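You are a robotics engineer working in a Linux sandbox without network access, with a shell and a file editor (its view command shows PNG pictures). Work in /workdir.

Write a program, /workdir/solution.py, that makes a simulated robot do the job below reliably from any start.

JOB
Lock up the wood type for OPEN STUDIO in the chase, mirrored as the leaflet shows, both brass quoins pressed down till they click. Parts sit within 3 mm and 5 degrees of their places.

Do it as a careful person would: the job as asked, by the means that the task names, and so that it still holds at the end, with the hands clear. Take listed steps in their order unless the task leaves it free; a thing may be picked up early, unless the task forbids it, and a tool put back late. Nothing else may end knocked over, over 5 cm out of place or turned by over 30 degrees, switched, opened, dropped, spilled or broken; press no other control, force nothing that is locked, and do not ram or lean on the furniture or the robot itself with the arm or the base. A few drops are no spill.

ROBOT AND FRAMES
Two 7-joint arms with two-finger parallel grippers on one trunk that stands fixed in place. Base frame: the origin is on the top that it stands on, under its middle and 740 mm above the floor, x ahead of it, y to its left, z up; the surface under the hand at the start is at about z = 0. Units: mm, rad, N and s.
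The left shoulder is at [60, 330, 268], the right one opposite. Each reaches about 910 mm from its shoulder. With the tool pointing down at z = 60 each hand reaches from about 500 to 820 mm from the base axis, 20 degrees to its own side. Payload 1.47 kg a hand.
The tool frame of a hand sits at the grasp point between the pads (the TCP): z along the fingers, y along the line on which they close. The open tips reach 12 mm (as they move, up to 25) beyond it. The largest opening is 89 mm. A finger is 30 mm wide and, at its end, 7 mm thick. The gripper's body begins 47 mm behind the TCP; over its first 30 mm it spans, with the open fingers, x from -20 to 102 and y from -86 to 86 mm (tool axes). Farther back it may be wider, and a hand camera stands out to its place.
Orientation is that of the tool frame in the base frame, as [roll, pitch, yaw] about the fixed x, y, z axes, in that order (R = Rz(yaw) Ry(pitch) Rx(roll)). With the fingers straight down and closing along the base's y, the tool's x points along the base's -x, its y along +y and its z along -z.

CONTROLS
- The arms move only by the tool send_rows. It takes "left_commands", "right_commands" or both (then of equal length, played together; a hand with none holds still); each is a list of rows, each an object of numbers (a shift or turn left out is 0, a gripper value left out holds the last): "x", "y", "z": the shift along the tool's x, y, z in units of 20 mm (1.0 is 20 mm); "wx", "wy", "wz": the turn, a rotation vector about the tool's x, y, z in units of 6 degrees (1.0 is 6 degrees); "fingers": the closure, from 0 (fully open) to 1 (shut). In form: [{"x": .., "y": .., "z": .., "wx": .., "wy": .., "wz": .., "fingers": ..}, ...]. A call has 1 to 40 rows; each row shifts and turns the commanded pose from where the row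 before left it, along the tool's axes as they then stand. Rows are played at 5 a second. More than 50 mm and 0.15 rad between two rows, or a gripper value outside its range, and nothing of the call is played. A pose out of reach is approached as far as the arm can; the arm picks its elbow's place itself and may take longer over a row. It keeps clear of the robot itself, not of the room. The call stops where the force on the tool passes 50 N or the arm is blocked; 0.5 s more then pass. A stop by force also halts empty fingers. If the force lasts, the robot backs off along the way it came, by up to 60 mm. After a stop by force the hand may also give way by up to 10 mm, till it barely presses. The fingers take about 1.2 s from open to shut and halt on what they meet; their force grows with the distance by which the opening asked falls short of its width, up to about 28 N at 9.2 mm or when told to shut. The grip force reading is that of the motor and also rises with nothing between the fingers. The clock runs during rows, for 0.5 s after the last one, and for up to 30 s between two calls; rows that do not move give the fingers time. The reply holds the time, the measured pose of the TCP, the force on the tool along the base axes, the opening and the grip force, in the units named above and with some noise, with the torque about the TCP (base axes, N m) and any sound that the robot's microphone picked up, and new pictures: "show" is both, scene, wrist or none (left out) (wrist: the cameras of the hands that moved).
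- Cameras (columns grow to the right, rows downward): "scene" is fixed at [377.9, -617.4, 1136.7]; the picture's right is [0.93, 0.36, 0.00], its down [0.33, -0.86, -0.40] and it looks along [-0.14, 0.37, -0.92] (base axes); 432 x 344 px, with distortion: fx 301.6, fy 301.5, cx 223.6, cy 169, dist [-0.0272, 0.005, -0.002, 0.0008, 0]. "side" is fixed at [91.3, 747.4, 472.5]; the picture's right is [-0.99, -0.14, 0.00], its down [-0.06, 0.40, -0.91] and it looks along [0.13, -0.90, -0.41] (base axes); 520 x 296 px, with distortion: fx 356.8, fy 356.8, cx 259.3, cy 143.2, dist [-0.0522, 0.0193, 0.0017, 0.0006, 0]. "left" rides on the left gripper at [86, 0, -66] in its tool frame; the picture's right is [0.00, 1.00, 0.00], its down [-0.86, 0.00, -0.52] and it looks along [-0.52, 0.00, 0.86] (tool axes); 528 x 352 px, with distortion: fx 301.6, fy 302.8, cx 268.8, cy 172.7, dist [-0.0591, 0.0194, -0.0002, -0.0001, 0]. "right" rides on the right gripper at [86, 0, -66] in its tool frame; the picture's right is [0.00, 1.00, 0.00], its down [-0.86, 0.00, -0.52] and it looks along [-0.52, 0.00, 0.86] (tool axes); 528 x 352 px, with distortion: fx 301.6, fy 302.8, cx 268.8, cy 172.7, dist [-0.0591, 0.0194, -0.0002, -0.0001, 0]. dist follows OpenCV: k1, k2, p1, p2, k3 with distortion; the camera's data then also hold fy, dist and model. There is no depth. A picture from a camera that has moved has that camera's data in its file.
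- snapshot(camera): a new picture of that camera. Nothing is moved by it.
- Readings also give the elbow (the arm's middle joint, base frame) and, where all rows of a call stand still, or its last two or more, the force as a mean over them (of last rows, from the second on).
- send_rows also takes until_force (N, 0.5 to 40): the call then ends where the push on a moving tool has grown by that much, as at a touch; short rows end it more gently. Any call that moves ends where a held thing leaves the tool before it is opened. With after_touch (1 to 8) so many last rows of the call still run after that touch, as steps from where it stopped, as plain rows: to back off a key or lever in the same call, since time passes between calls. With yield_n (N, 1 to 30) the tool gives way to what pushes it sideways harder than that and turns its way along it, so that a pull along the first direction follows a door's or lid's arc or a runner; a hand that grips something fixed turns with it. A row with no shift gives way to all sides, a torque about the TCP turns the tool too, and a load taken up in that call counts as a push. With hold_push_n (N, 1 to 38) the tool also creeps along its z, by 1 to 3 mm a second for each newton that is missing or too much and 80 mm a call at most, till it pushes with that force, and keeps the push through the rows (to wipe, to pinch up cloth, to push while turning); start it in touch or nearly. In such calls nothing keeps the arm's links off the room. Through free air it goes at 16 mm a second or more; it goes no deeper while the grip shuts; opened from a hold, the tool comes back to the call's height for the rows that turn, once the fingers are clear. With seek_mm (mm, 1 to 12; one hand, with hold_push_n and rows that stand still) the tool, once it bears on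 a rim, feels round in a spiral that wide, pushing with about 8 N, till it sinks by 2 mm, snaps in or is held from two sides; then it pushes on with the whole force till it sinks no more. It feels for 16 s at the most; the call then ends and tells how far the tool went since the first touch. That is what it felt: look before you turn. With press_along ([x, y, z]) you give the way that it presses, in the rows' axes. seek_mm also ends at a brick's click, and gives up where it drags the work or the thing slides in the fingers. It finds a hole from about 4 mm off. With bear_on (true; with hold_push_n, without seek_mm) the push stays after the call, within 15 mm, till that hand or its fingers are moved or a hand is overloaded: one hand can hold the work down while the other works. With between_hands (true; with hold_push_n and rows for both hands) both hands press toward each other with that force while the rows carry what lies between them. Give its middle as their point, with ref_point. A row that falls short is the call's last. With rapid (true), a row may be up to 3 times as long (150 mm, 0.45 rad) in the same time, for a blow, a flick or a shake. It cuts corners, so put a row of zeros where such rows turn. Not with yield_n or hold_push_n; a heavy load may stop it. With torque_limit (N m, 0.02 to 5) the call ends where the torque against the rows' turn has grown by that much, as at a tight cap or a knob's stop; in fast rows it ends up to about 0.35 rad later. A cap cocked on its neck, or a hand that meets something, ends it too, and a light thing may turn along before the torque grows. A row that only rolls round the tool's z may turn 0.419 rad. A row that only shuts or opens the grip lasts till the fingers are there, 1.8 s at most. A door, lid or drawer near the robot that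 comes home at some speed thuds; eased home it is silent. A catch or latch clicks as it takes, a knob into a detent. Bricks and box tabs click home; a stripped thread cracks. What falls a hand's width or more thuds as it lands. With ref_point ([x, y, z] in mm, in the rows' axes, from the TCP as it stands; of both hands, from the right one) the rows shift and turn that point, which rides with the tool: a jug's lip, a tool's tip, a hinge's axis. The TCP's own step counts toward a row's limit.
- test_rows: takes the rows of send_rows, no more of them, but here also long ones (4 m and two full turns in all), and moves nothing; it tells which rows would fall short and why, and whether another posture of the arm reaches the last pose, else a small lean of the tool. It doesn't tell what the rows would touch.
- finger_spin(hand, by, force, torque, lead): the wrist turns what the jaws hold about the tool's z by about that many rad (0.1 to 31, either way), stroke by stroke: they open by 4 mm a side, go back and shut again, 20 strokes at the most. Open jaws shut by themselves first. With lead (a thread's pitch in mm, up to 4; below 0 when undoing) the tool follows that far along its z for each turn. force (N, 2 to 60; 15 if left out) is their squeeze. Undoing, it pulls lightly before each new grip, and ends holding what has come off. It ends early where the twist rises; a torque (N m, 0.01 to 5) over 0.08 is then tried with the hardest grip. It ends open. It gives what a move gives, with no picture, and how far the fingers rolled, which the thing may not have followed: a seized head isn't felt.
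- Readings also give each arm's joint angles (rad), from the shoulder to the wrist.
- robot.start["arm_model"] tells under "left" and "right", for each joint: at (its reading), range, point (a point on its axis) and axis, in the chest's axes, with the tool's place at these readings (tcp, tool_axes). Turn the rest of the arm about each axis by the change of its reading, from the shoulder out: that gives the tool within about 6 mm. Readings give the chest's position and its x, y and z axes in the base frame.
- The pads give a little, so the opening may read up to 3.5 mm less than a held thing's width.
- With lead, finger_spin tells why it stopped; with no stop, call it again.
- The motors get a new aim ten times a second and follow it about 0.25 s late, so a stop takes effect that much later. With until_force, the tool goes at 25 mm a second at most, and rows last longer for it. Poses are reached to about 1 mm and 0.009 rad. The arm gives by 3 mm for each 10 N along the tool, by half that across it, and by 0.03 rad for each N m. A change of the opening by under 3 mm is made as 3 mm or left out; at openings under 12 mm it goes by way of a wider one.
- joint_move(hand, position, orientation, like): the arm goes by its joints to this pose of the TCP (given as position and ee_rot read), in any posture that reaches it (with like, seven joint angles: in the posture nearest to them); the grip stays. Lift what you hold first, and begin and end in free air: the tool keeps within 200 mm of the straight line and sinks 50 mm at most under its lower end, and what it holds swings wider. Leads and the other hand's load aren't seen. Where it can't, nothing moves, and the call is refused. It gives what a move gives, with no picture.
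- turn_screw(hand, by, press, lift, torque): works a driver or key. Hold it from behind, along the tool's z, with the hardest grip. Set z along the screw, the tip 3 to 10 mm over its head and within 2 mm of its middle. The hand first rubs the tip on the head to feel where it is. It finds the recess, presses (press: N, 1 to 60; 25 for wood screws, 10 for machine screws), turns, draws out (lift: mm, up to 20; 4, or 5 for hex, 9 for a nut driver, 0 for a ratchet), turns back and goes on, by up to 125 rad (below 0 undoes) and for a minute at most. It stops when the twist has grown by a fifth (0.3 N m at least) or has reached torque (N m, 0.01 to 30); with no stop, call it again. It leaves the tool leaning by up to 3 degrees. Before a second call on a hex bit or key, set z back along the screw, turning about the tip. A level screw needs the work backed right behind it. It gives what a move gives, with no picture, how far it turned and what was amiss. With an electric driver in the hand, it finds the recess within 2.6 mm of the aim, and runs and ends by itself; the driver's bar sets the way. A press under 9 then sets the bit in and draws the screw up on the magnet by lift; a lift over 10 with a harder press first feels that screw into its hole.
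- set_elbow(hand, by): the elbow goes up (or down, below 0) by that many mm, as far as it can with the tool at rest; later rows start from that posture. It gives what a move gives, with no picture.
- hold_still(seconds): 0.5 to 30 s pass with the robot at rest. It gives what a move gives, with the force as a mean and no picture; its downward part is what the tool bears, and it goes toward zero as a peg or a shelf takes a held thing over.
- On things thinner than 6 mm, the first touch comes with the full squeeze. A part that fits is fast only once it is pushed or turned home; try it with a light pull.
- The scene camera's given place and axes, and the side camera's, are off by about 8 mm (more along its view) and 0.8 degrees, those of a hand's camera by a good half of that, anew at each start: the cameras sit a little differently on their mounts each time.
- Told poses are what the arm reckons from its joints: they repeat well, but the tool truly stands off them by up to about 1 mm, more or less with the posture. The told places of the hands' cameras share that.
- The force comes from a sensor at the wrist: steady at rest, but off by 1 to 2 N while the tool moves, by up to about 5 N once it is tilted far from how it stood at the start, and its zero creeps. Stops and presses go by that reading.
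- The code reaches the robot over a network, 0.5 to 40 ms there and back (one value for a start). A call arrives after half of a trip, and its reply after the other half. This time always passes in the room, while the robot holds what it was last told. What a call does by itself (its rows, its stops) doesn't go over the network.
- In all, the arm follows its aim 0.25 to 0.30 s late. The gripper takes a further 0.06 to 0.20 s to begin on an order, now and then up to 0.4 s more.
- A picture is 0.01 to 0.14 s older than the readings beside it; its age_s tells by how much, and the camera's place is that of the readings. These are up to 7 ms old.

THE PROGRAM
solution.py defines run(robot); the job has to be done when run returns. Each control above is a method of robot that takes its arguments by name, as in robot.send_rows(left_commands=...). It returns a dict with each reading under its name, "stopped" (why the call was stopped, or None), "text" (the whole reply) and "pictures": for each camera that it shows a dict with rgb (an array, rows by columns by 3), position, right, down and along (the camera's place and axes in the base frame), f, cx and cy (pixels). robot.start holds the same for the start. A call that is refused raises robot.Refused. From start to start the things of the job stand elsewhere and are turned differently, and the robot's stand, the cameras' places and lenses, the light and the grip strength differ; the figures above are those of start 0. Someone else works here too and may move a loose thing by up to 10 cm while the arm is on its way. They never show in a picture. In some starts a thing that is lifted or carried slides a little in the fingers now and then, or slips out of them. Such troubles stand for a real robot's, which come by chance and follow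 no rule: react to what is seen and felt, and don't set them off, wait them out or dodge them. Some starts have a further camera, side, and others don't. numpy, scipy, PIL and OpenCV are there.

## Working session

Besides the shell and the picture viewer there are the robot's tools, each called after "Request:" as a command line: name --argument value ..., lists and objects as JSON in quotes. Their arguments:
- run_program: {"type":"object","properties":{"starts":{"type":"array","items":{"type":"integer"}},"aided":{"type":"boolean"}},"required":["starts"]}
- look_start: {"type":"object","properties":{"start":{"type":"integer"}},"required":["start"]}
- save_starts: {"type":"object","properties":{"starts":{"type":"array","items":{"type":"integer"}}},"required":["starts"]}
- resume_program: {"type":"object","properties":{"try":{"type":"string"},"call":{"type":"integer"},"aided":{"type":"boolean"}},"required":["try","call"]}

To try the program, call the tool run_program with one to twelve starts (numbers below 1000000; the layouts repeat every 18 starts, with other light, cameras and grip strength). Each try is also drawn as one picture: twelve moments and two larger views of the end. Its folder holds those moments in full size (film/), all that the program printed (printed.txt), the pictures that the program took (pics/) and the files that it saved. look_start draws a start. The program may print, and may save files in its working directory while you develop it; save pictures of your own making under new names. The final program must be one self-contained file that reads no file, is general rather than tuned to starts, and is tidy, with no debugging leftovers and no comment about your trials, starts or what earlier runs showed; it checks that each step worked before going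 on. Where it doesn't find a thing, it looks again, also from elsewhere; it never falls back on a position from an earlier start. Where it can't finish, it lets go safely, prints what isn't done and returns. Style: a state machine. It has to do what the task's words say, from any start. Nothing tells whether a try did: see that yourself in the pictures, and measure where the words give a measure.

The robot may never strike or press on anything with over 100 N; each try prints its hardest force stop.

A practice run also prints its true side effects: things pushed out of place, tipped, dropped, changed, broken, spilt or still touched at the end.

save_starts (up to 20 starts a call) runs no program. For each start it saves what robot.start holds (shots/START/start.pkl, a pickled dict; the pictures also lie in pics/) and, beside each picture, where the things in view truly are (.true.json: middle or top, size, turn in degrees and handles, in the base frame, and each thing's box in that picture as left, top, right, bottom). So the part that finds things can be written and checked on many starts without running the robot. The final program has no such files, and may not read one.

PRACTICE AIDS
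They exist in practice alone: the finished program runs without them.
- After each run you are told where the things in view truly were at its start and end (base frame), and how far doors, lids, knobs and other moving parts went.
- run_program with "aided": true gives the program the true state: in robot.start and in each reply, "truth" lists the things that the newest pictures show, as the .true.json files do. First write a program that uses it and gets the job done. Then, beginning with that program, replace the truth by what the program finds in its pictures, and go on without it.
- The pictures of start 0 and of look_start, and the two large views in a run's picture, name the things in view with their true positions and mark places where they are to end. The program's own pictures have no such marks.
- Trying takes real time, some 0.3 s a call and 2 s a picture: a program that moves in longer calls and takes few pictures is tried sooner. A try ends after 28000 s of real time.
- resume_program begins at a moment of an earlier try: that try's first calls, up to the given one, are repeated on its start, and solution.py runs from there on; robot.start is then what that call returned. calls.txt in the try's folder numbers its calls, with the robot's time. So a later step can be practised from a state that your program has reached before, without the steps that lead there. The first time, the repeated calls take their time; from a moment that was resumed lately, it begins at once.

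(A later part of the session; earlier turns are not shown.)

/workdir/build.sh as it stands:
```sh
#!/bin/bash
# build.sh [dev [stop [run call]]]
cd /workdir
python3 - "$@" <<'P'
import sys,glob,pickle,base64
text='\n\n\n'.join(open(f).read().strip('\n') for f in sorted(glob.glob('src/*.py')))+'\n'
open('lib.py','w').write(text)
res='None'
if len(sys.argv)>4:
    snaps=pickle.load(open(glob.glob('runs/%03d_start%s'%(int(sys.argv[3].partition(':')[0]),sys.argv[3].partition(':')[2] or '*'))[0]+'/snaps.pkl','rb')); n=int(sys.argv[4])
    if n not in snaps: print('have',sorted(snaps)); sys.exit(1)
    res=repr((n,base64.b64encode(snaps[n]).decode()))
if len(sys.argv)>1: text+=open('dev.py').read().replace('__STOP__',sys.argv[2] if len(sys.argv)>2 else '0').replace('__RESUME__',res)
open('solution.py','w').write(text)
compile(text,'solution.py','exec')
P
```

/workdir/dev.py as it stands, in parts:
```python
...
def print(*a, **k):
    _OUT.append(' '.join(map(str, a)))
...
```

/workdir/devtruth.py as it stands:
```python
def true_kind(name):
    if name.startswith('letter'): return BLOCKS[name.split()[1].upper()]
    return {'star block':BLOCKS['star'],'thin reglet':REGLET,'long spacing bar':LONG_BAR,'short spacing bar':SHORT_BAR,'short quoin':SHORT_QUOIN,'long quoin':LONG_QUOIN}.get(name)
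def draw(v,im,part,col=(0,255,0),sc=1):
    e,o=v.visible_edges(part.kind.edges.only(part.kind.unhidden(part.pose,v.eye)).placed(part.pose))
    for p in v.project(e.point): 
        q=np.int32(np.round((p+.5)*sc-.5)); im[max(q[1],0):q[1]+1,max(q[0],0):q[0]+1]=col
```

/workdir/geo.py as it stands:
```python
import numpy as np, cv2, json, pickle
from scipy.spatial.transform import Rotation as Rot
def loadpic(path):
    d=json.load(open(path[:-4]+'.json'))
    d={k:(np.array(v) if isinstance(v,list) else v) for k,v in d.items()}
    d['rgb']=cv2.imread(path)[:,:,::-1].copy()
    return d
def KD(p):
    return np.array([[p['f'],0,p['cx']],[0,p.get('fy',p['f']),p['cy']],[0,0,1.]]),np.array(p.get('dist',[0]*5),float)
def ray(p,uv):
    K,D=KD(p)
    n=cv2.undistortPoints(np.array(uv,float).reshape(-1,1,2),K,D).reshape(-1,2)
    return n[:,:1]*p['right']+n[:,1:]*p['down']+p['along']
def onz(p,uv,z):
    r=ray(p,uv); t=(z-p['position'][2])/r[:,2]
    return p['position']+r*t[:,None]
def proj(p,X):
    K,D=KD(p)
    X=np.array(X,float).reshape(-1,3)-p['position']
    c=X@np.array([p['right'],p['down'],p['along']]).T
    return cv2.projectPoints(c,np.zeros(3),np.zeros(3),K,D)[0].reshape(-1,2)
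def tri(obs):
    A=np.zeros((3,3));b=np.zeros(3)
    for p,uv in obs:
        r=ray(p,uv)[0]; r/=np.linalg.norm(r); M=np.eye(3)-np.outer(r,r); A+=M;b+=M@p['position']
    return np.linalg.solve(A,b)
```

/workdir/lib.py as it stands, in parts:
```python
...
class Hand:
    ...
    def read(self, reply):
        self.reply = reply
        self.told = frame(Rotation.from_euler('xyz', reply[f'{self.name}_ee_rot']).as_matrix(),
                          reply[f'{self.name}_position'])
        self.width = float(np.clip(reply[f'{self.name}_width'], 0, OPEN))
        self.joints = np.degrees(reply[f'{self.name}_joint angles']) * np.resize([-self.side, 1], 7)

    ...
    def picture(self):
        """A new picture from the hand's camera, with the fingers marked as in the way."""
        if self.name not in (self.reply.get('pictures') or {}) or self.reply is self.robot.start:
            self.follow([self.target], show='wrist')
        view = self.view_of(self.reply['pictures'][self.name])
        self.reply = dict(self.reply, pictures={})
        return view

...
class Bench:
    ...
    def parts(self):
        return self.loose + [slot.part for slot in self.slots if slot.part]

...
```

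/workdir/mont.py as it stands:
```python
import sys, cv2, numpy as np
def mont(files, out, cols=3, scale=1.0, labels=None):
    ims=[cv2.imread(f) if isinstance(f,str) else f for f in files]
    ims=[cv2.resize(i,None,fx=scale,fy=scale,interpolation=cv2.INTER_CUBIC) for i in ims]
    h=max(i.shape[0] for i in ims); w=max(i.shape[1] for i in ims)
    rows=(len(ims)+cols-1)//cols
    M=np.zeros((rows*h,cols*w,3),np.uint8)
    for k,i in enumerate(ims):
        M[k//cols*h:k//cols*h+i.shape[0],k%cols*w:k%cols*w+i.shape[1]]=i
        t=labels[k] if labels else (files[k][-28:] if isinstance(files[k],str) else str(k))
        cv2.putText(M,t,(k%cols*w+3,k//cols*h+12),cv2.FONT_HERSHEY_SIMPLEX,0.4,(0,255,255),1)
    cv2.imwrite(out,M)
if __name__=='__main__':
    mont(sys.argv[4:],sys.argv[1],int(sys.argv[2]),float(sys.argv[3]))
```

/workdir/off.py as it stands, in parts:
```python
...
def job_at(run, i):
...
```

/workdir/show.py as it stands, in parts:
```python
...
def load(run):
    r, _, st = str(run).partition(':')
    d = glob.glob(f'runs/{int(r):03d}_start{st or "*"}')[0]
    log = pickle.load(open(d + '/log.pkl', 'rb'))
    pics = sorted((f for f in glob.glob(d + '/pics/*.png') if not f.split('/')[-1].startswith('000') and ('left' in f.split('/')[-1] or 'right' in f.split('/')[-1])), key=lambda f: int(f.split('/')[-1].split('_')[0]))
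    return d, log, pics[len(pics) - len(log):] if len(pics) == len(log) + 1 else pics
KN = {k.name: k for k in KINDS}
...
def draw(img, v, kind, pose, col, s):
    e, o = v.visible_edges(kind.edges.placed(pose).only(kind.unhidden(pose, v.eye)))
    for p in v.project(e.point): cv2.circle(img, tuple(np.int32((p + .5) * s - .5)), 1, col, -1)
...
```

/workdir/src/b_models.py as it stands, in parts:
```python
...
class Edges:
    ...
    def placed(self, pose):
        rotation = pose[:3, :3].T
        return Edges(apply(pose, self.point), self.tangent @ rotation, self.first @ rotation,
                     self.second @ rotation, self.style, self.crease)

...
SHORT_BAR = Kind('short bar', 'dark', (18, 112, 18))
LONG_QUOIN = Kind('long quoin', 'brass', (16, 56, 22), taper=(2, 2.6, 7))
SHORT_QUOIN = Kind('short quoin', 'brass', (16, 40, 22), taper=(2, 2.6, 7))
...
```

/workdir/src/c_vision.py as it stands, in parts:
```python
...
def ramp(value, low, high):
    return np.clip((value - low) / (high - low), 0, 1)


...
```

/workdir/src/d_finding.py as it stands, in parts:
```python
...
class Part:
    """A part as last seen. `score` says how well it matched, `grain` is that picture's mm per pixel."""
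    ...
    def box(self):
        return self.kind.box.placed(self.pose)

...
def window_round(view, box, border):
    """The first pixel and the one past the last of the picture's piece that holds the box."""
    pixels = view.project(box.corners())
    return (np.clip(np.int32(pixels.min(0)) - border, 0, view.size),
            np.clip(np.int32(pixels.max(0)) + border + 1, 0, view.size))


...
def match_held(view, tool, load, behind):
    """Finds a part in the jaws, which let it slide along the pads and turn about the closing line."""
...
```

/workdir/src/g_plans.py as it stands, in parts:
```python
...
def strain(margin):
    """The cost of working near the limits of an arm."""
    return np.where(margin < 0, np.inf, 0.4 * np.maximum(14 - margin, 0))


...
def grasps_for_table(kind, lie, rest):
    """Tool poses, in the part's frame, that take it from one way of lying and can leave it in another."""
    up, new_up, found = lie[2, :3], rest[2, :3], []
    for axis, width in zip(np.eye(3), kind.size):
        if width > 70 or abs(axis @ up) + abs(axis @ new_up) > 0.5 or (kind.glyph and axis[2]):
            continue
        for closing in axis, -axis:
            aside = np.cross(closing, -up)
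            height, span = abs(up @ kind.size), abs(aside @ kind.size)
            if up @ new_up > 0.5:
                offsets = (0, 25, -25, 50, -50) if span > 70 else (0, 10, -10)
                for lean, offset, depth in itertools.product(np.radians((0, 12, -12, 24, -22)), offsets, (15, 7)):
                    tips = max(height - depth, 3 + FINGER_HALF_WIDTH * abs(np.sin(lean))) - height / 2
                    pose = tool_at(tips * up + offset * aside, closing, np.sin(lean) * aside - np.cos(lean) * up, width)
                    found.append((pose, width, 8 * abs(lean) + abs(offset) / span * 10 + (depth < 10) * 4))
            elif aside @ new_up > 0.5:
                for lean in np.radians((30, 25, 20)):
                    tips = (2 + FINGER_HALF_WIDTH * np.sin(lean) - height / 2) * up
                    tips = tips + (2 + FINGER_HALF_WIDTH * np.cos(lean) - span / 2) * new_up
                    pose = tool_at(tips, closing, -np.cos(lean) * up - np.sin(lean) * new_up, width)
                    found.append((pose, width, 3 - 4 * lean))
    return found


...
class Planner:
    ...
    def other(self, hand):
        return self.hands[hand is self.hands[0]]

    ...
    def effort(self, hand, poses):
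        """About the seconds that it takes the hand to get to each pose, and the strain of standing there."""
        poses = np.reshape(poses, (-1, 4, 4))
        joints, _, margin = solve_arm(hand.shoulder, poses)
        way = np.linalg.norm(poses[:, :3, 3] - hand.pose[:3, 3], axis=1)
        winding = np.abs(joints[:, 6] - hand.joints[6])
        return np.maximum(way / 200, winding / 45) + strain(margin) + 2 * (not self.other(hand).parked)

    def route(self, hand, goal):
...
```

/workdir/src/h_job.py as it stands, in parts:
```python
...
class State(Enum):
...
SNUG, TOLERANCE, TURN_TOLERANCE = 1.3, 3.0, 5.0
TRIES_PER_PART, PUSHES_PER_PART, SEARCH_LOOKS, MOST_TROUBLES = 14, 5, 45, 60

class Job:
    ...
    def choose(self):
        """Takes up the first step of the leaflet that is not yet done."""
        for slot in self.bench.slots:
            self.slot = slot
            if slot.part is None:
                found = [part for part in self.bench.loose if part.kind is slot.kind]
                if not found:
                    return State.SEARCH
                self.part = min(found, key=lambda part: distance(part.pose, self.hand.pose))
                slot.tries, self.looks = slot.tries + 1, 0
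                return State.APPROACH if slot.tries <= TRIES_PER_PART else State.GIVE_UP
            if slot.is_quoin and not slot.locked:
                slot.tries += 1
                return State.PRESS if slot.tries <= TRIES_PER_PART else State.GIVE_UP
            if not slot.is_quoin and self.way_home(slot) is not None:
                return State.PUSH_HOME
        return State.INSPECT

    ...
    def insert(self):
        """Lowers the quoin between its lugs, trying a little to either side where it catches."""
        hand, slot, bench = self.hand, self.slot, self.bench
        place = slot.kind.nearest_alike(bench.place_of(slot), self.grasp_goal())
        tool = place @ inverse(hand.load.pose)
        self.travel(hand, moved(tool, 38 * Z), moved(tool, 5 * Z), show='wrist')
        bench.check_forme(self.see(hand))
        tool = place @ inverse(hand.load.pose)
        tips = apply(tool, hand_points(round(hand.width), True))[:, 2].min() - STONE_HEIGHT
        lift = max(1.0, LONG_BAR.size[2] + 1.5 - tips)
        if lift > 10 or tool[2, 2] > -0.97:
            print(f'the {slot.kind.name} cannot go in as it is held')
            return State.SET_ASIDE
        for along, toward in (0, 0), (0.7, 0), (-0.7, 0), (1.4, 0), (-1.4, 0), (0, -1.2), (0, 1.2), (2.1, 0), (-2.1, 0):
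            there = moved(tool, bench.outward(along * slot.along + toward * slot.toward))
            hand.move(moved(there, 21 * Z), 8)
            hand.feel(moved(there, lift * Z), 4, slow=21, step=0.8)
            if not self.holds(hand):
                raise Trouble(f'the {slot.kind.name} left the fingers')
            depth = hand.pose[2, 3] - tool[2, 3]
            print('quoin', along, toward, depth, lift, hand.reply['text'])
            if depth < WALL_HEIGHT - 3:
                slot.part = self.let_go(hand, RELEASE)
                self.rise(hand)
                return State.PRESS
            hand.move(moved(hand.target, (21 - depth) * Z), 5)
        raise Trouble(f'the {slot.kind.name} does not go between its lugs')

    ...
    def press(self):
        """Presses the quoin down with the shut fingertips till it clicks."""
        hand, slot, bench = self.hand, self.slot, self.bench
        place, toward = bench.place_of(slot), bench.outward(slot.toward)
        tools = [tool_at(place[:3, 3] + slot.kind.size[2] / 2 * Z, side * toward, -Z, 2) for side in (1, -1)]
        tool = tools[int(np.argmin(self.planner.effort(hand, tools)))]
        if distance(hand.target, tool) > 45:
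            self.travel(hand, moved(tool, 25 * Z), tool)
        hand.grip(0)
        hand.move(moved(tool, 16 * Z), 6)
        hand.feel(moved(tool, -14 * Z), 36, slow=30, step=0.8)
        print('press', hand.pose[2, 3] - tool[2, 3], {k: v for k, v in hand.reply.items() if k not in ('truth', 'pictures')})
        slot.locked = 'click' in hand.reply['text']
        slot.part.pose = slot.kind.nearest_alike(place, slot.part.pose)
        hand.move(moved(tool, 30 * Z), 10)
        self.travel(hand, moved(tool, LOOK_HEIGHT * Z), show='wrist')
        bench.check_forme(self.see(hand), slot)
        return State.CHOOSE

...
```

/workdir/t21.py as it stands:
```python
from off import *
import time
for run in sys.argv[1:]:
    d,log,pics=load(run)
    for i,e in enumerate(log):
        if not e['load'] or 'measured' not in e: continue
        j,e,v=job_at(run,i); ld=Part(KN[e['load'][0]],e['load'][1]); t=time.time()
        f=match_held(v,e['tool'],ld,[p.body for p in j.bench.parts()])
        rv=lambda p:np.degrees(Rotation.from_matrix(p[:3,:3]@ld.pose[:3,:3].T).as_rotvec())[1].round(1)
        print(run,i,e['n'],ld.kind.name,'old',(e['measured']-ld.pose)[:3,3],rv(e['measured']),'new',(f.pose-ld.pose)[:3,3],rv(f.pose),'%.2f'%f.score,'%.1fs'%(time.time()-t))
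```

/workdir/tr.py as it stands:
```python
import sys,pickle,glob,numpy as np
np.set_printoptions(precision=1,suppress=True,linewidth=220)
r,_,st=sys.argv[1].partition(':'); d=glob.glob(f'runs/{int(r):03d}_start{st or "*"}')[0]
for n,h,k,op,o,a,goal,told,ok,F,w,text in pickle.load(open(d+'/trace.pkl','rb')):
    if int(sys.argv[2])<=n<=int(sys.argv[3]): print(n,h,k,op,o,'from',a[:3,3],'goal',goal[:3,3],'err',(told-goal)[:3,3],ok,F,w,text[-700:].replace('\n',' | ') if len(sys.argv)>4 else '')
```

```bash
cd /workdir && sed -i 's/taper=(2, 2.6, 7)/taper=(2, 3, 7)/' src/b_models.py && ./build.sh dev 0 && OMP_NUM_THREADS=1 python3 t21.py 15 && cat > t22.py <<'E'
from off import *
ims=[]
for a in sys.argv[1:]:
    run,i=a.split('/'); d,log,pics=load(run); i=int(i) if i[0]!='n' else next(k for k,x in enumerate(log) if x['n']>=int(i[1:])); j,e,v=job_at(run,i); k=KN[e['load'][0]]
    img=cv2.resize(picture(pics[i])['rgb'],None,fx=2,fy=2,interpolation=cv2.INTER_CUBIC)
    draw(img,v,k,e['tool']@e['load'][1],(0,255,0),2)
    f=match_held(v,e['tool'],Part(k,e['load'][1]),[p.body for p in j.bench.parts()]); draw(img,v,k,e['tool']@f.pose,(255,0,255),2)
    ims.append(np.ascontiguousarray(img[...,::-1]))
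mont(ims,'v/show.png',2,0.75,sys.argv[1:])
E
OMP_NUM_THREADS=1 python3 t22.py 14:0/34 14:0/36 14:3/33 15/1
```

```text
15 1 413 long bar old [ 0.9 -0.2  2.4] 0.2 new [ 0.9 -0.2  2.3] 0.2 0.64 0.5s
15 5 442 short bar old [-0.6 -0.3  1.4] -0.4 new [-0.5 -0.3  1.3] -0.4 0.76 0.5s
15 9 469 long quoin old [-0.2 -0.3  1.2] 0.3 new [ 0.  -0.3  1. ] 0.5 0.87 0.0s
15 11 485 long quoin old [-2.6 -0.2  2.6] 0.2 new [-0.  -0.8  0.6] -2.5 0.68 0.5s
15 13 497 long quoin old [-4.7 -0.4  3.8] -2.9 new [ 0.  -0.2  1. ] -4.1 0.81 0.0s
```

View /workdir/v/show.png

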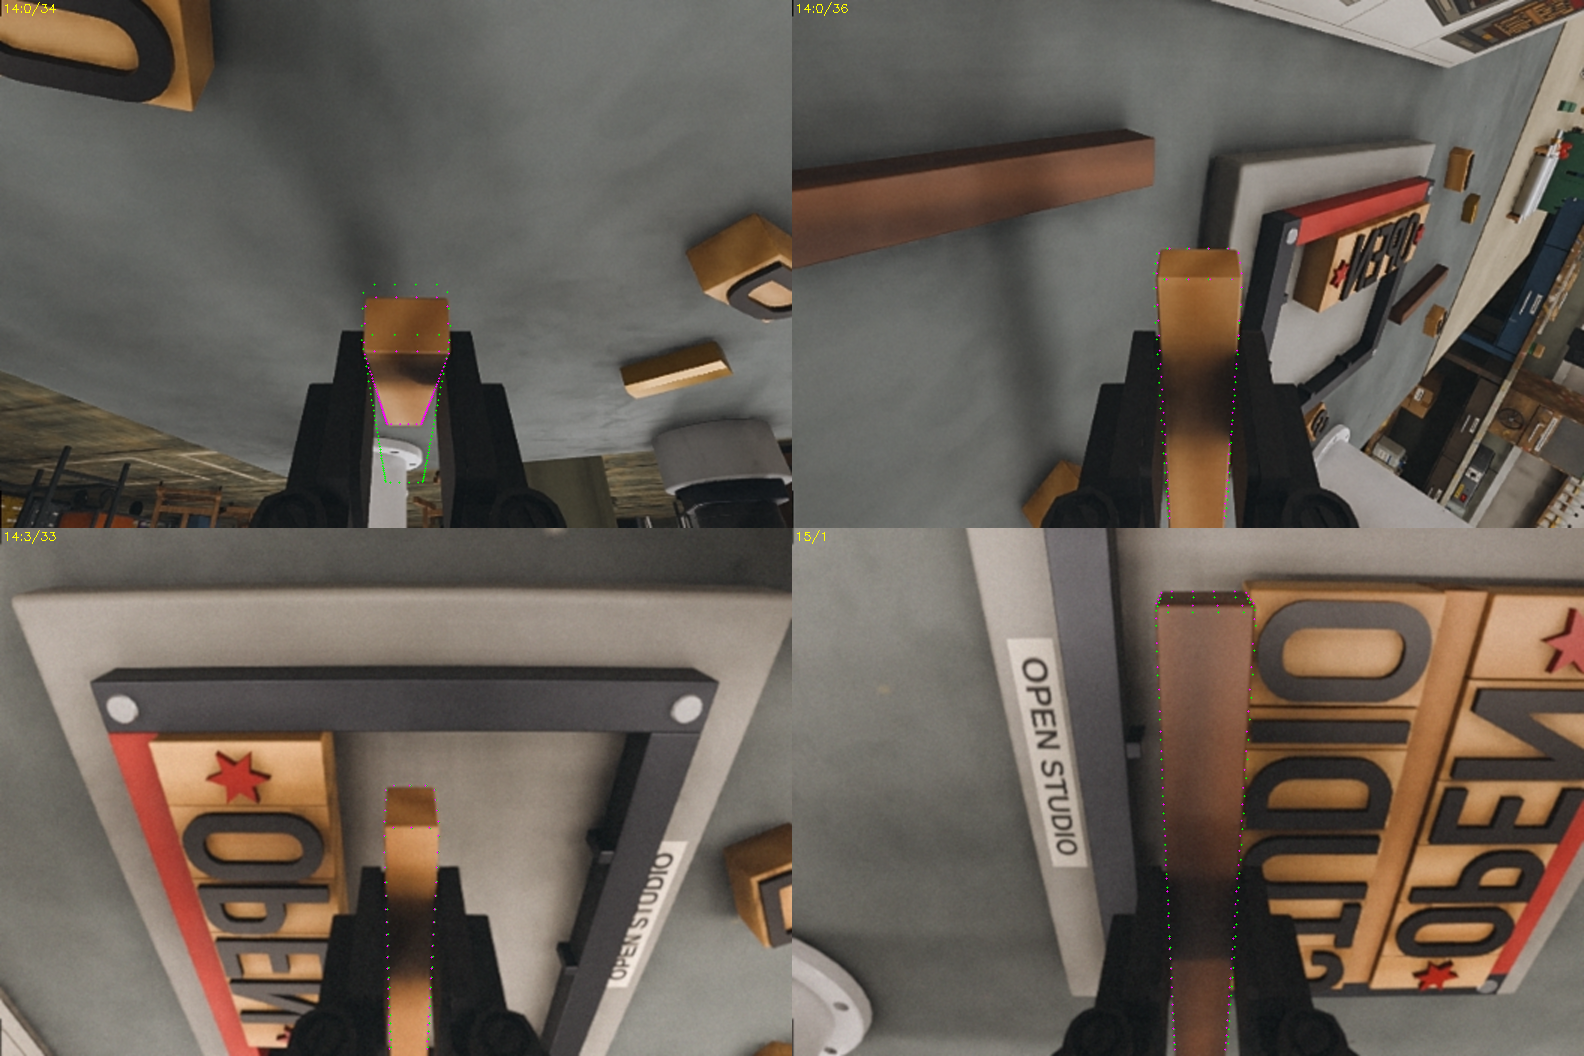

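```bash
cd /workdir && cat > t23.py <<'E'
from off import *
ims=[]
for a in sys.argv[1:]:
    run,i=a.split('/'); d,log,pics=load(run); i=int(i) if i[0]!='n' else next(k for k,x in enumerate(log) if x['n']>=int(i[1:])); j,e,v=job_at(run,i); k=KN[e['load'][0]]
    f=match_held(v,e['tool'],Part(k,e['load'][1]),[p.body for p in j.bench.parts()]); s=6
    low,high=window_round(v,k.box.placed(e['tool']@f.pose),14)
    for pose in e['load'][1],f.pose:
        img=cv2.resize(picture(pics[i])['rgb'],None,fx=s,fy=s,interpolation=cv2.INTER_CUBIC); img=np.uint8(255*(img/255)**0.7)
        draw(img,v,k,e['tool']@pose,(255,0,255),s)
        ims.append(np.ascontiguousarray(img[low[1]*s:high[1]*s,low[0]*s:high[0]*s,::-1]))
H=max(i.shape[0] for i in ims)
cv2.imwrite('v/show.png',np.hstack([np.pad(i,((0,H-i.shape[0]),(0,6),(0,0))) for i in ims]))
E
OMP_NUM_THREADS=1 python3 t23.py 15/13
```

```text
(no output)
```

View /workdir/v/show.png

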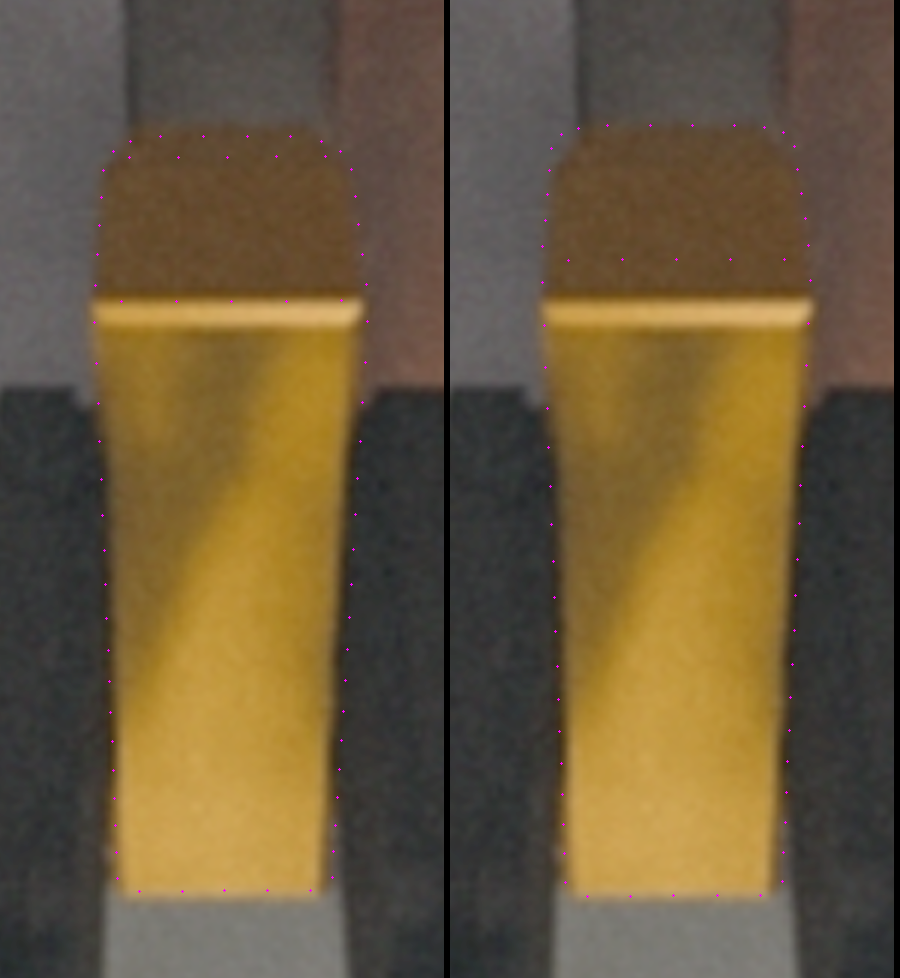

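```bash
cd /workdir && sed -i 's/(16, 56, 22), taper=(2, 3, 7)/(15.4, 56, 22), taper=(1.8, 2.2, 7)/; s/(16, 40, 22), taper=(2, 3, 7)/(15.4, 40, 22), taper=(1.8, 2.2, 7)/' src/b_models.py && python3 - <<'E'
p='src/h_job.py'; s=open(p).read()
s=s.replace("""print('quoin', along, toward, depth, lift, hand.reply['text'])""","""print('  quoin', along, toward, round(depth, 1), round(lift, 1), hand.reply['text'].split('chest axes')[1][55:])""")
s=s.replace("""print('press', hand.pose[2, 3] - tool[2, 3], {k: v for k, v in hand.reply.items() if k not in ('truth', 'pictures')})""","""print('  press', round(hand.pose[2, 3] - tool[2, 3], 1), hand.reply['text'].split('chest axes')[1][55:])""")
s=s.replace("TRIES_PER_PART, PUSHES_PER_PART, SEARCH_LOOKS, MOST_TROUBLES = 14,","TRIES_PER_PART, PUSHES_PER_PART, SEARCH_LOOKS, MOST_TROUBLES = 7,")
open(p,'w').write(s)
E
./build.sh dev 0 && OMP_NUM_THREADS=1 python3 t21.py 15; ./build.sh dev 0 15 489
```

```text
15 1 413 long bar old [ 0.9 -0.2  2.4] 0.2 new [ 0.9 -0.2  2.3] 0.2 0.64 0.6s
15 5 442 short bar old [-0.6 -0.3  1.4] -0.4 new [-0.5 -0.3  1.3] -0.4 0.76 0.6s
15 9 469 long quoin old [-0.2 -0.3  1.2] 0.3 new [ 0.  -0.3  0.8] -0.4 0.88 0.0s
15 11 485 long quoin old [-2.6 -0.2  2.6] 0.2 new [-0.  -0.9  0.1] -1.1 0.72 0.6s
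15 13 497 long quoin old [-4.7 -0.4  3.8] -2.9 new [ 0.  -0.4 -0.2] -0.5 0.90 0.0s
```

Request:
resume_program --try "015_start3" --call 489

```text
start 3: the program ran to its end; ended at 983 s after 54 calls; force stops 0; side effects: none; picture: runs/016_start3/film.png
truly, at the start (base frame, mm): star block middle [206.0, 47.0, 12.0], turned 128.0 degrees; letter o block middle [151.0, -446.0, 12.0], turned 104.0 degrees; letter p block middle [109.0, 75.0, 12.0], turned 125.0 degrees; letter e block middle [435.0, -449.0, 12.0], turned -76.0 degrees; letter n block middle [542.0, -51.0, 12.0], turned -29.0 degrees; star block middle [502.0, -382.0, 12.0], turned -64.0 degrees; letter s block middle [248.0, -602.0, 12.0], turned 138.0 degrees; letter t block middle [113.0, -17.0, 12.0], turned 71.0 degrees; letter u block middle [319.0, -379.0, 12.0], turned -167.0 degrees; letter d block middle [202.0, -181.0, 12.0], turned 30.0 degrees; letter i block middle [229.0, -340.0, 12.0], turned 4.0 degrees; letter o block middle [246.0, 266.0, 12.0], turned -37.0 degrees; thin reglet middle [315.0, 67.0, 6.0], turned 72.0 degrees; long spacing bar middle [571.0, -515.0, 9.0], turned -43.0 degrees; short spacing bar middle [558.0, 203.0, 9.0], turned -153.0 degrees; short quoin middle [390.0, -662.0, 8.0], turned 112.0 degrees
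truly, at the end (base frame, mm): star block middle [419.0, -120.0, 32.0], turned 90.0 degrees; letter o block middle [419.0, -230.0, 32.0], turned -90.0 degrees; letter p block middle [419.0, -201.0, 32.0], turned -90.0 degrees; letter e block middle [419.0, -175.0, 32.0], turned -90.0 degrees; letter n block middle [419.0, -147.0, 32.0], turned -90.0 degrees; star block middle [419.0, -256.0, 32.0], turned -90.0 degrees; letter s block middle [357.0, -252.0, 32.0], turned -90.0 degrees; letter t block middle [357.0, -225.0, 32.0], turned -90.0 degrees; letter u block middle [357.0, -197.0, 32.0], turned -90.0 degrees; letter d block middle [357.0, -167.0, 32.0], turned -90.0 degrees; letter i block middle [357.0, -146.0, 32.0], turned 90.0 degrees; letter o block middle [357.0, -124.0, 32.0], turned -90.0 degrees; thin reglet middle [388.0, -188.0, 29.0], turned -90.0 degrees; long spacing bar middle [323.0, -188.0, 29.0], turned 90.0 degrees; short spacing bar middle [388.0, -100.0, 29.0], turned -180.0 degrees; short quoin middle [390.0, -662.0, 8.0], turned 112.0 degrees
not done: the long quoin has not clicked
not done: the short quoin is not in the chase
END calls 543 pics 7 clock 983 wall 51 cpu 4 troubles 0
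```

```bash
cd /workdir && cut -c1-240 runs/016_start3/out.txt | head -24; python3 tr.py 16 495 516;  python3 show.py 16 1 2 plain
```

```text
#489 t=0 APPROACH long quoin [right]
  long quoin at [321.5  90.7  11. ] up [ 0. -0.  1.] score 0.94 right w15.400000000000004 o31.400000000000006 lean 0 rest False q [-71. -17. 126. 119.  18.  52. -34.] -> PICK
#491 t=883 PICK long quoin [right]
#495 t=890 INSERT long quoin [right]
  in hand long quoin moved [ 0.  -0.4  0.3] turned [-0.2 -0.6  0.1] score 0.89 w 15.9
  quoin 0 0 6.2 5.5 
#501 t=901 PRESS long quoin [right]
    #504 send_rows right t=910.5 at [305.0, -186.7, 66.4] F [-0.4, -0.6, 1.3] w 0.0 stopped in row 36 (right hand): TOUCH {'heard': 'snap'} 
  press 0.2 eard: snap
stopped in row 36 (right hand): the force on the tool changed by as much as was asked; the commanded pose now lies on the row's line, as far along as the tool got
    #506 set_elbow right t=912.9 at [304.2, -187.9, 95.8] F [0.2, -0.6, 0.0] w 0.0   [-131.   25.  158.  164.  -14.   41.  -50.]
  forme long bar(0.9,0.6,0.1|0.71) short bar(1.0,0.7,0.1|0.79) long quoin(-0.1,-0.2,0.4|0.95) off [ 1.  -0.5  0. ]
#508 t=915 PRESS long quoin [right]
    #513 send_rows right t=926.8 at [304.9, -186.9, 66.5] F [-0.8, -0.5, 1.6] w 0.0 stopped in row 36 (right hand): TOUCH  
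  press 0.3 topped in row 36 (right hand): the force on the tool changed by as much as was asked; the commanded pose now lies on the row's line, as far along as the tool got
  forme long bar(0.9,0.6,0.1|0.71) short bar(1.3,0.6,0.2|0.81) long quoin(-0.2,-0.4,0.2|0.95) off [ 0.8 -0.2  0. ]
#516 t=930 PRESS long quoin [right]
    #521 send_rows right t=942.1 at [304.7, -186.3, 66.4] F [-0.9, -0.7, 1.8] w 0.0 stopped in row 36 (right hand): TOUCH  
  press 0.2 topped in row 36 (right hand): the force on the tool changed by as much as was asked; the commanded pose now lies on the row's line, as far along as the tool got
  forme long bar(0.9,0.6,0.1|0.71) short bar(1.3,0.6,0.2|0.81) long quoin(-0.2,-0.4,0.3|0.94) off [ 1.  -0.3  0. ]
#524 t=945 PRESS long quoin [right]
    #529 send_rows right t=957.1 at [304.3, -185.7, 66.4] F [-0.9, -0.5, 1.5] w 0.0 stopped in row 36 (right hand): TOUCH  
  press 0.2 topped in row 36 (right hand): the force on the tool changed by as much as was asked; the commanded pose now lies on the row's line, as far along as the tool got
  forme long bar(0.9,0.6,0.1|0.71) short bar(1.0,0.4,0.2|0.81) long quoin(-0.3,-0.5,0.2|0.95) off [0.8 0.1 0. ]
495 right 6 None {} from [320.8  90.2  38.4] goal [320.7  90.2  96.9] err [-0.2 -0.6 -0.1] True [-0.2, -0.6, -1.5] 15.9 
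497 right 8 None {'show': 'wrist'} from [320.5  89.6  96.8] goal [ 304.4 -187.5   96.9] err [0.4 0.5 0.1] True [0.4, -0.5, -1.1] 15.9 
498 right 3 None {} from [ 304.8 -187.    97. ] goal [ 305.1 -187.5   80.2] err [ 1.1 -0.3  0.4] True [0.2, -0.4, -1.5] 15.9 
499 right 21 None {'until_force': 4} from [ 306.2 -187.8   80.6] goal [ 305.1 -187.5   64.7] err [0.3 0.  0.7] True [-0.1, 0.1, -1.4] 15.9 
500 right 1 21.52809529874047 {} from [ 305.4 -187.5   65.4] goal [ 305.2 -187.5   64.9] err [0.2 0.  0.5] True [0.0, -0.8, -0.6] 21.3 
501 right 3 None {} from [ 305.4 -187.5   65.4] goal [ 305.3 -187.5   83.2] err [ 1.   0.6 -0.8] True [0.0, -0.9, -0.5] 21.3 
502 right 1 0 {} from [ 306.3 -186.9   82.4] goal [ 305.6 -187.3   82.9] err [-0.3  0.  -0.3] True [0.0, -0.4, -0.6] 0.0 
503 right 1 None {} from [ 305.3 -187.3   82.6] goal [ 304.7 -187.2   82.2] err [ 0.7  0.1 -0.4] True [0.1, -0.4, -0.1] 0.0 
504 right 39 None {'until_force': 36} from [ 305.4 -187.1   81.8] goal [ 304.7 -187.2   52.2] err [ 0.3  0.5 14.2] False [-0.4, -0.6, 1.3] 0.0 
505 right 3 None {} from [ 305.  -186.7   66.4] goal [ 304.7 -187.2   96.2] err [-0.2 -0.6 -0. ] True [-0.2, -0.6, -0.5] 0.0 
508 right 6 88.8 {'show': 'wrist'} from [ 304.2 -187.9   95.8] goal [ 304.7 -187.2  166.2] err [-0.5 -0.3  0.2] True [0.2, -0.4, -0.2] 88.8 
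510 right 2 88.8 {} from [ 304.2 -187.5  166.4] goal [ 304.3 -186.6   91.2] err [-0.2 -0.   0.2] True [0.2, -0.8, -0.4] 88.8 
511 right 1 0 {} from [ 304.1 -186.6   91.4] goal [ 304.2 -186.6   91.3] err [ 0.  -0.   0.1] True [0.2, -0.6, -0.3] 0.0 
512 right 2 None {} from [ 304.2 -186.6   91.4] goal [ 304.3 -186.6   82.2] err [ 0.1 -0.  -0.4] True [-0.1, -0.5, -0.4] 0.0 
513 right 39 None {'until_force': 36} from [ 304.4 -186.6   81.8] goal [ 304.3 -186.6   52.2] err [ 0.6 -0.3 14.3] False [-0.8, -0.5, 1.6] 0.0 
514 right 3 None {} from [ 304.9 -186.9   66.5] goal [ 304.3 -186.6   96.2] err [ 0.1 -0.2  0.1] True [0.4, -1.0, -0.2] 0.0 
516 right 6 88.8 {'show': 'wrist'} from [ 304.4 -186.8   96.3] goal [ 304.3 -186.6  166.2] err [-0.6 -0.1 -0.2] True [0.6, -0.6, -0.2] 88.8 
```

View /workdir/v/show.png

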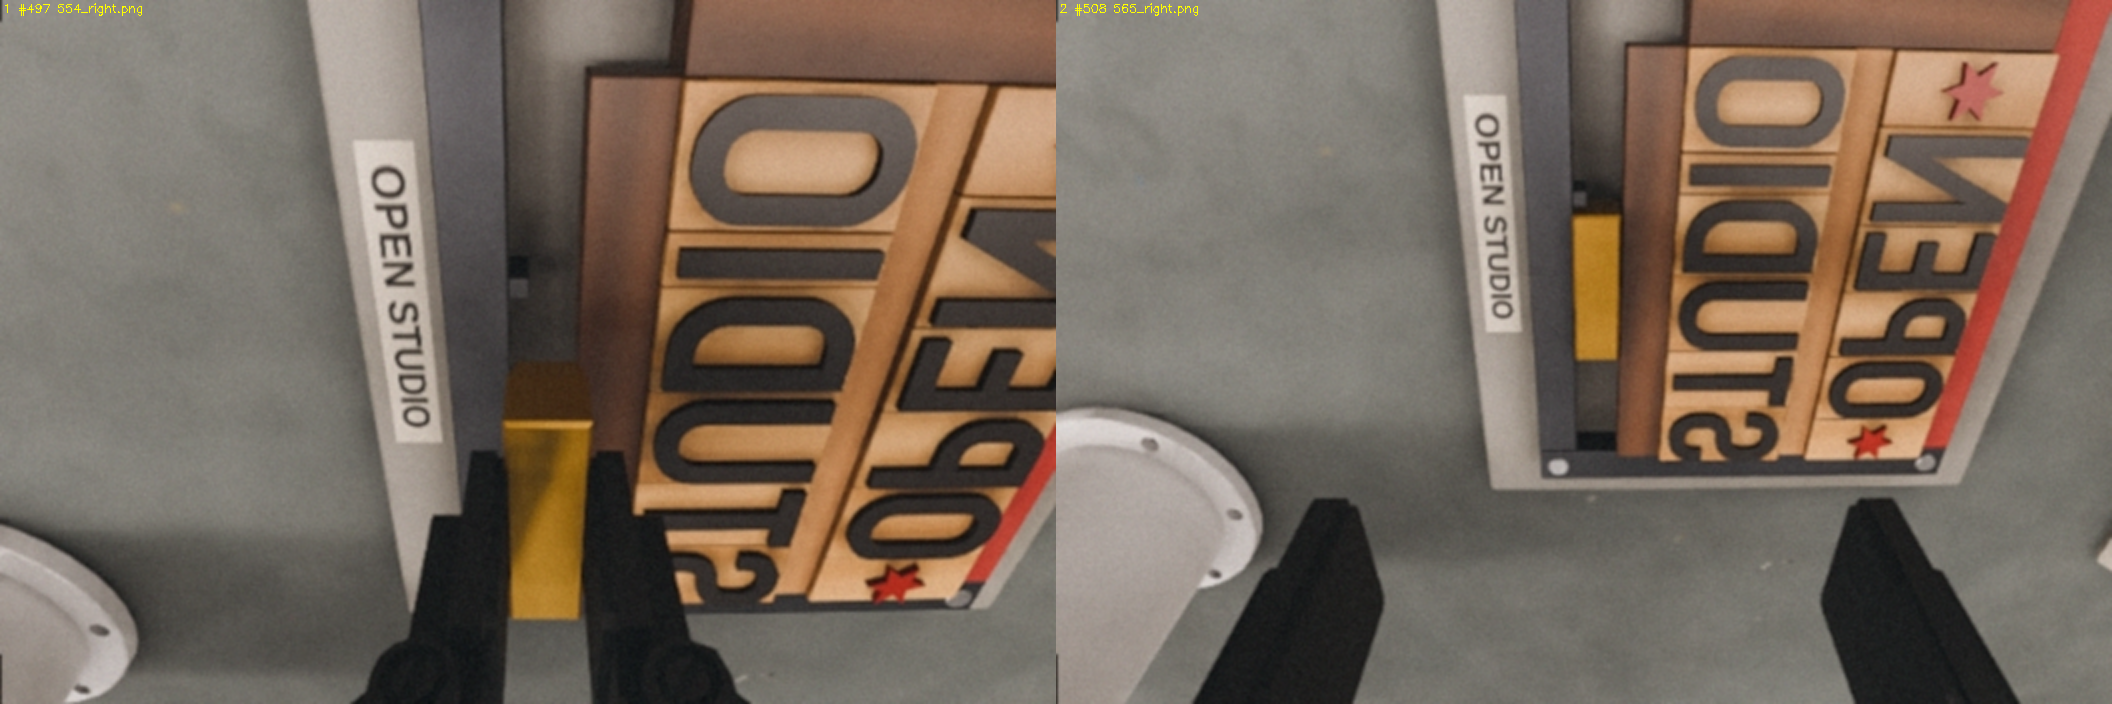

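```bash
cd /workdir && python3 - <<'E'
p='src/h_job.py'; s=open(p).read()
s=s.replace("""        slot.locked = 'click' in hand.reply['text']
""","""        slot.locked = any(word in hand.reply.get('heard', '') for word in ('snap', 'click'))
""")
s=s.replace("MOST_TROUBLES = 7,","MOST_TROUBLES = 14,")
s=s.replace("""            if slot.is_quoin and not slot.locked:
                slot.tries += 1
                return State.PRESS if slot.tries <= TRIES_PER_PART else State.GIVE_UP""","""            if slot.is_quoin and not slot.locked:
                slot.pushes += 1
                return State.PRESS if slot.pushes <= 2 else State.GIVE_UP""")
open(p,'w').write(s)
p='src/g_plans.py'; s=open(p).read()
s=s.replace("np.radians((0, 12, -12, 24, -22))","np.radians((0, 12, -12, 24, -22, 36, 48))")
s=s.replace("offsets = (0, 25, -25, 50, -50) if span > 70 else (0, 10, -10)","offsets = (0, 25, -25, 50, -50) if span > 70 else (0, 10, -10)")
s=s.replace("""        return np.maximum(way / 200, winding / 45) + strain(margin) + 2 * (not self.other(hand).parked)
""","""        other = self.other(hand)
        crowding = 4 * (1 - ramp(np.linalg.norm((poses[:, :3, 3] - other.shoulder)[:, :2], axis=1), 170, 270))
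        for who, there in self.barred:
            crowding += 3 * (who is hand) * (np.linalg.norm(poses[:, :3, 3] - there[:3, 3], axis=1) < 70)
        return np.maximum(way / 200, winding / 45) + strain(margin) + crowding + 2 * (not other.parked)
""")
open(p,'w').write(s)
E
./build.sh dev 0; OMP_NUM_THREADS=1 python3 dry.py 2 4 17 6 7 8 9 > v/d1.txt & OMP_NUM_THREADS=1 python3 dry.py 10 11 12 13 14 15 16; wait; cat v/d1.txt
```

```text
10 [370  33] star:lal/Ls O:l/Ls P:l/Ls E:r/Rs N:l/Ls star:r/R reglet:lm/R S:r/Rs T:r/Rs U:rar/Rs D:r/Rs I:r/Rs O:lar/R long bar:r/R short bar:l/L long quoin:- short quoin:ralar
11 [ 363 -178] star:l/L O:r/Rs P:l/L E:r/Rs N:r/L star:r/Rs reglet:rm/L S:l/L T:l/L U:r/Rs D:r/Rs I:r/Rs O:r/Rs long bar:rar/L short bar:l/L long quoin:- short quoin:rar
12 [357 132] star:l/Ls O:l/Ls P:lal/Ls E:l/Ls N:lal/R star:r/R reglet:lm/R S:l/Ls T:l/Ls U:r/R D:r/R I:r/R O:l/Ls long bar:l/R short bar:l/L long quoin:- short quoin:lal
13 [322 133] star:r/Rs O:rar/Rs P:l/Ls E:l/Ls N:l/R star:rar/R reglet:lm/R S:r/Rs T:l/Ls U:l/Ls D:lal/Ls I:l/R O:l/R long bar:r/R short bar:l/L long quoin:- short quoin:ralal
14 [374 134] star:lal/Ls O:l/Ls P:r/R E:rar/R N:rar/R star:r/R reglet:lm/R S:r/Rs T:lal/Ls U:l/Ls D:l/Ls I:l/Ls O:l/Ls long bar:r/R short bar:l/L long quoin:- short quoin:lalal
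15 [366  34] star:l/Ls O:rar/Rs P:r/Rs E:r/Rs N:lal/Ls star:r/R reglet:lm/R S:r/Rs T:l/Ls U:r/Rs D:l/Ls I:l/Ls O:l/Ls long bar:l/L short bar:lal/R long quoin:- short quoin:rar
16 [365 229] star:l/Ls O:r/R P:l/Ls E:l/Ls N:l/Ls star:lal/Ls reglet:lm/R S:l/Ls T:r/R U:r/R D:l/Ls I:l/R O:lal/R long bar:r/R short bar:l/L long quoin:- short quoin:lal
2 [320  77] star:lal/Ls O:l/Ls P:r/Rs E:rar/R N:r/R star:l/Ls reglet:lm/R S:rar/Rs T:l/Ls U:l/Ls D:lal/Ls I:l/Ls O: NOGRASP[ 40 213] long bar:l/R short bar:l/R long quoin:- short quoin:rar
4 [371  29] star:r/Rs O:r/Rs P:l/Ls E:l/Ls N:lal/Ls star:r/R reglet:lm/R S:l/Ls T:l/Ls U:l/Ls D:l/Ls I:r/Rs O:l/Ls long bar:rar/R short bar:l/L long quoin:- short quoin:rar
17 [370 -63] star:r/Rs O:r/Rs P:r/Rs E:r/Rs N: NOGRASP[678 150] star:rar/Rs reglet:lm/L S:rar/Rs T:lal/L U:r/Rs D:r/Rs I:rar/Rs O:l/Ls long bar:r/L short bar:l/L long quoin:- short quoin:larar
6 [322 174] star:lal/Ls O:rar/R P:lal/Ls E:l/R N:l/Ls star:l/Ls reglet:lm/R S:rar/R T:l/Ls U:l/R D:lal/R I:r/R O:l/R long bar:r/R short bar:l/L long quoin:- short quoin:lal
7 [ 365 -169] star:l/L O:r/Rs P:r/Rs E:r/L N:l/L star:lal/Ls reglet:lm/L S:rar/Rs T:l/L U:r/Rs D:r/Rs I:r/Rs O:r/Rs long bar:r/L short bar:r/R long quoin:- short quoin:rar
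8 [ 376 -162] star:l/L O:r/Rs P:r/Rs E:r/Rs N:r/Rs star:rar/Rs reglet:rm/L S:r/Rs T:l/L U:rar/L D:l/L I:rar/Rs O:l/L long bar:r/L short bar:l/L long quoin:- short quoin:rar
9 [373  25] star:r/Rs O:rar/Rs P:r/Rs E:r/Rs N:lal/Ls star:l/Ls reglet:lalm/R S:r/Rs T:r/Rs U:l/Ls D:l/Ls I:r/R O:r/R long bar:r/R short bar:l/L long quoin:- short quoin:rar
```

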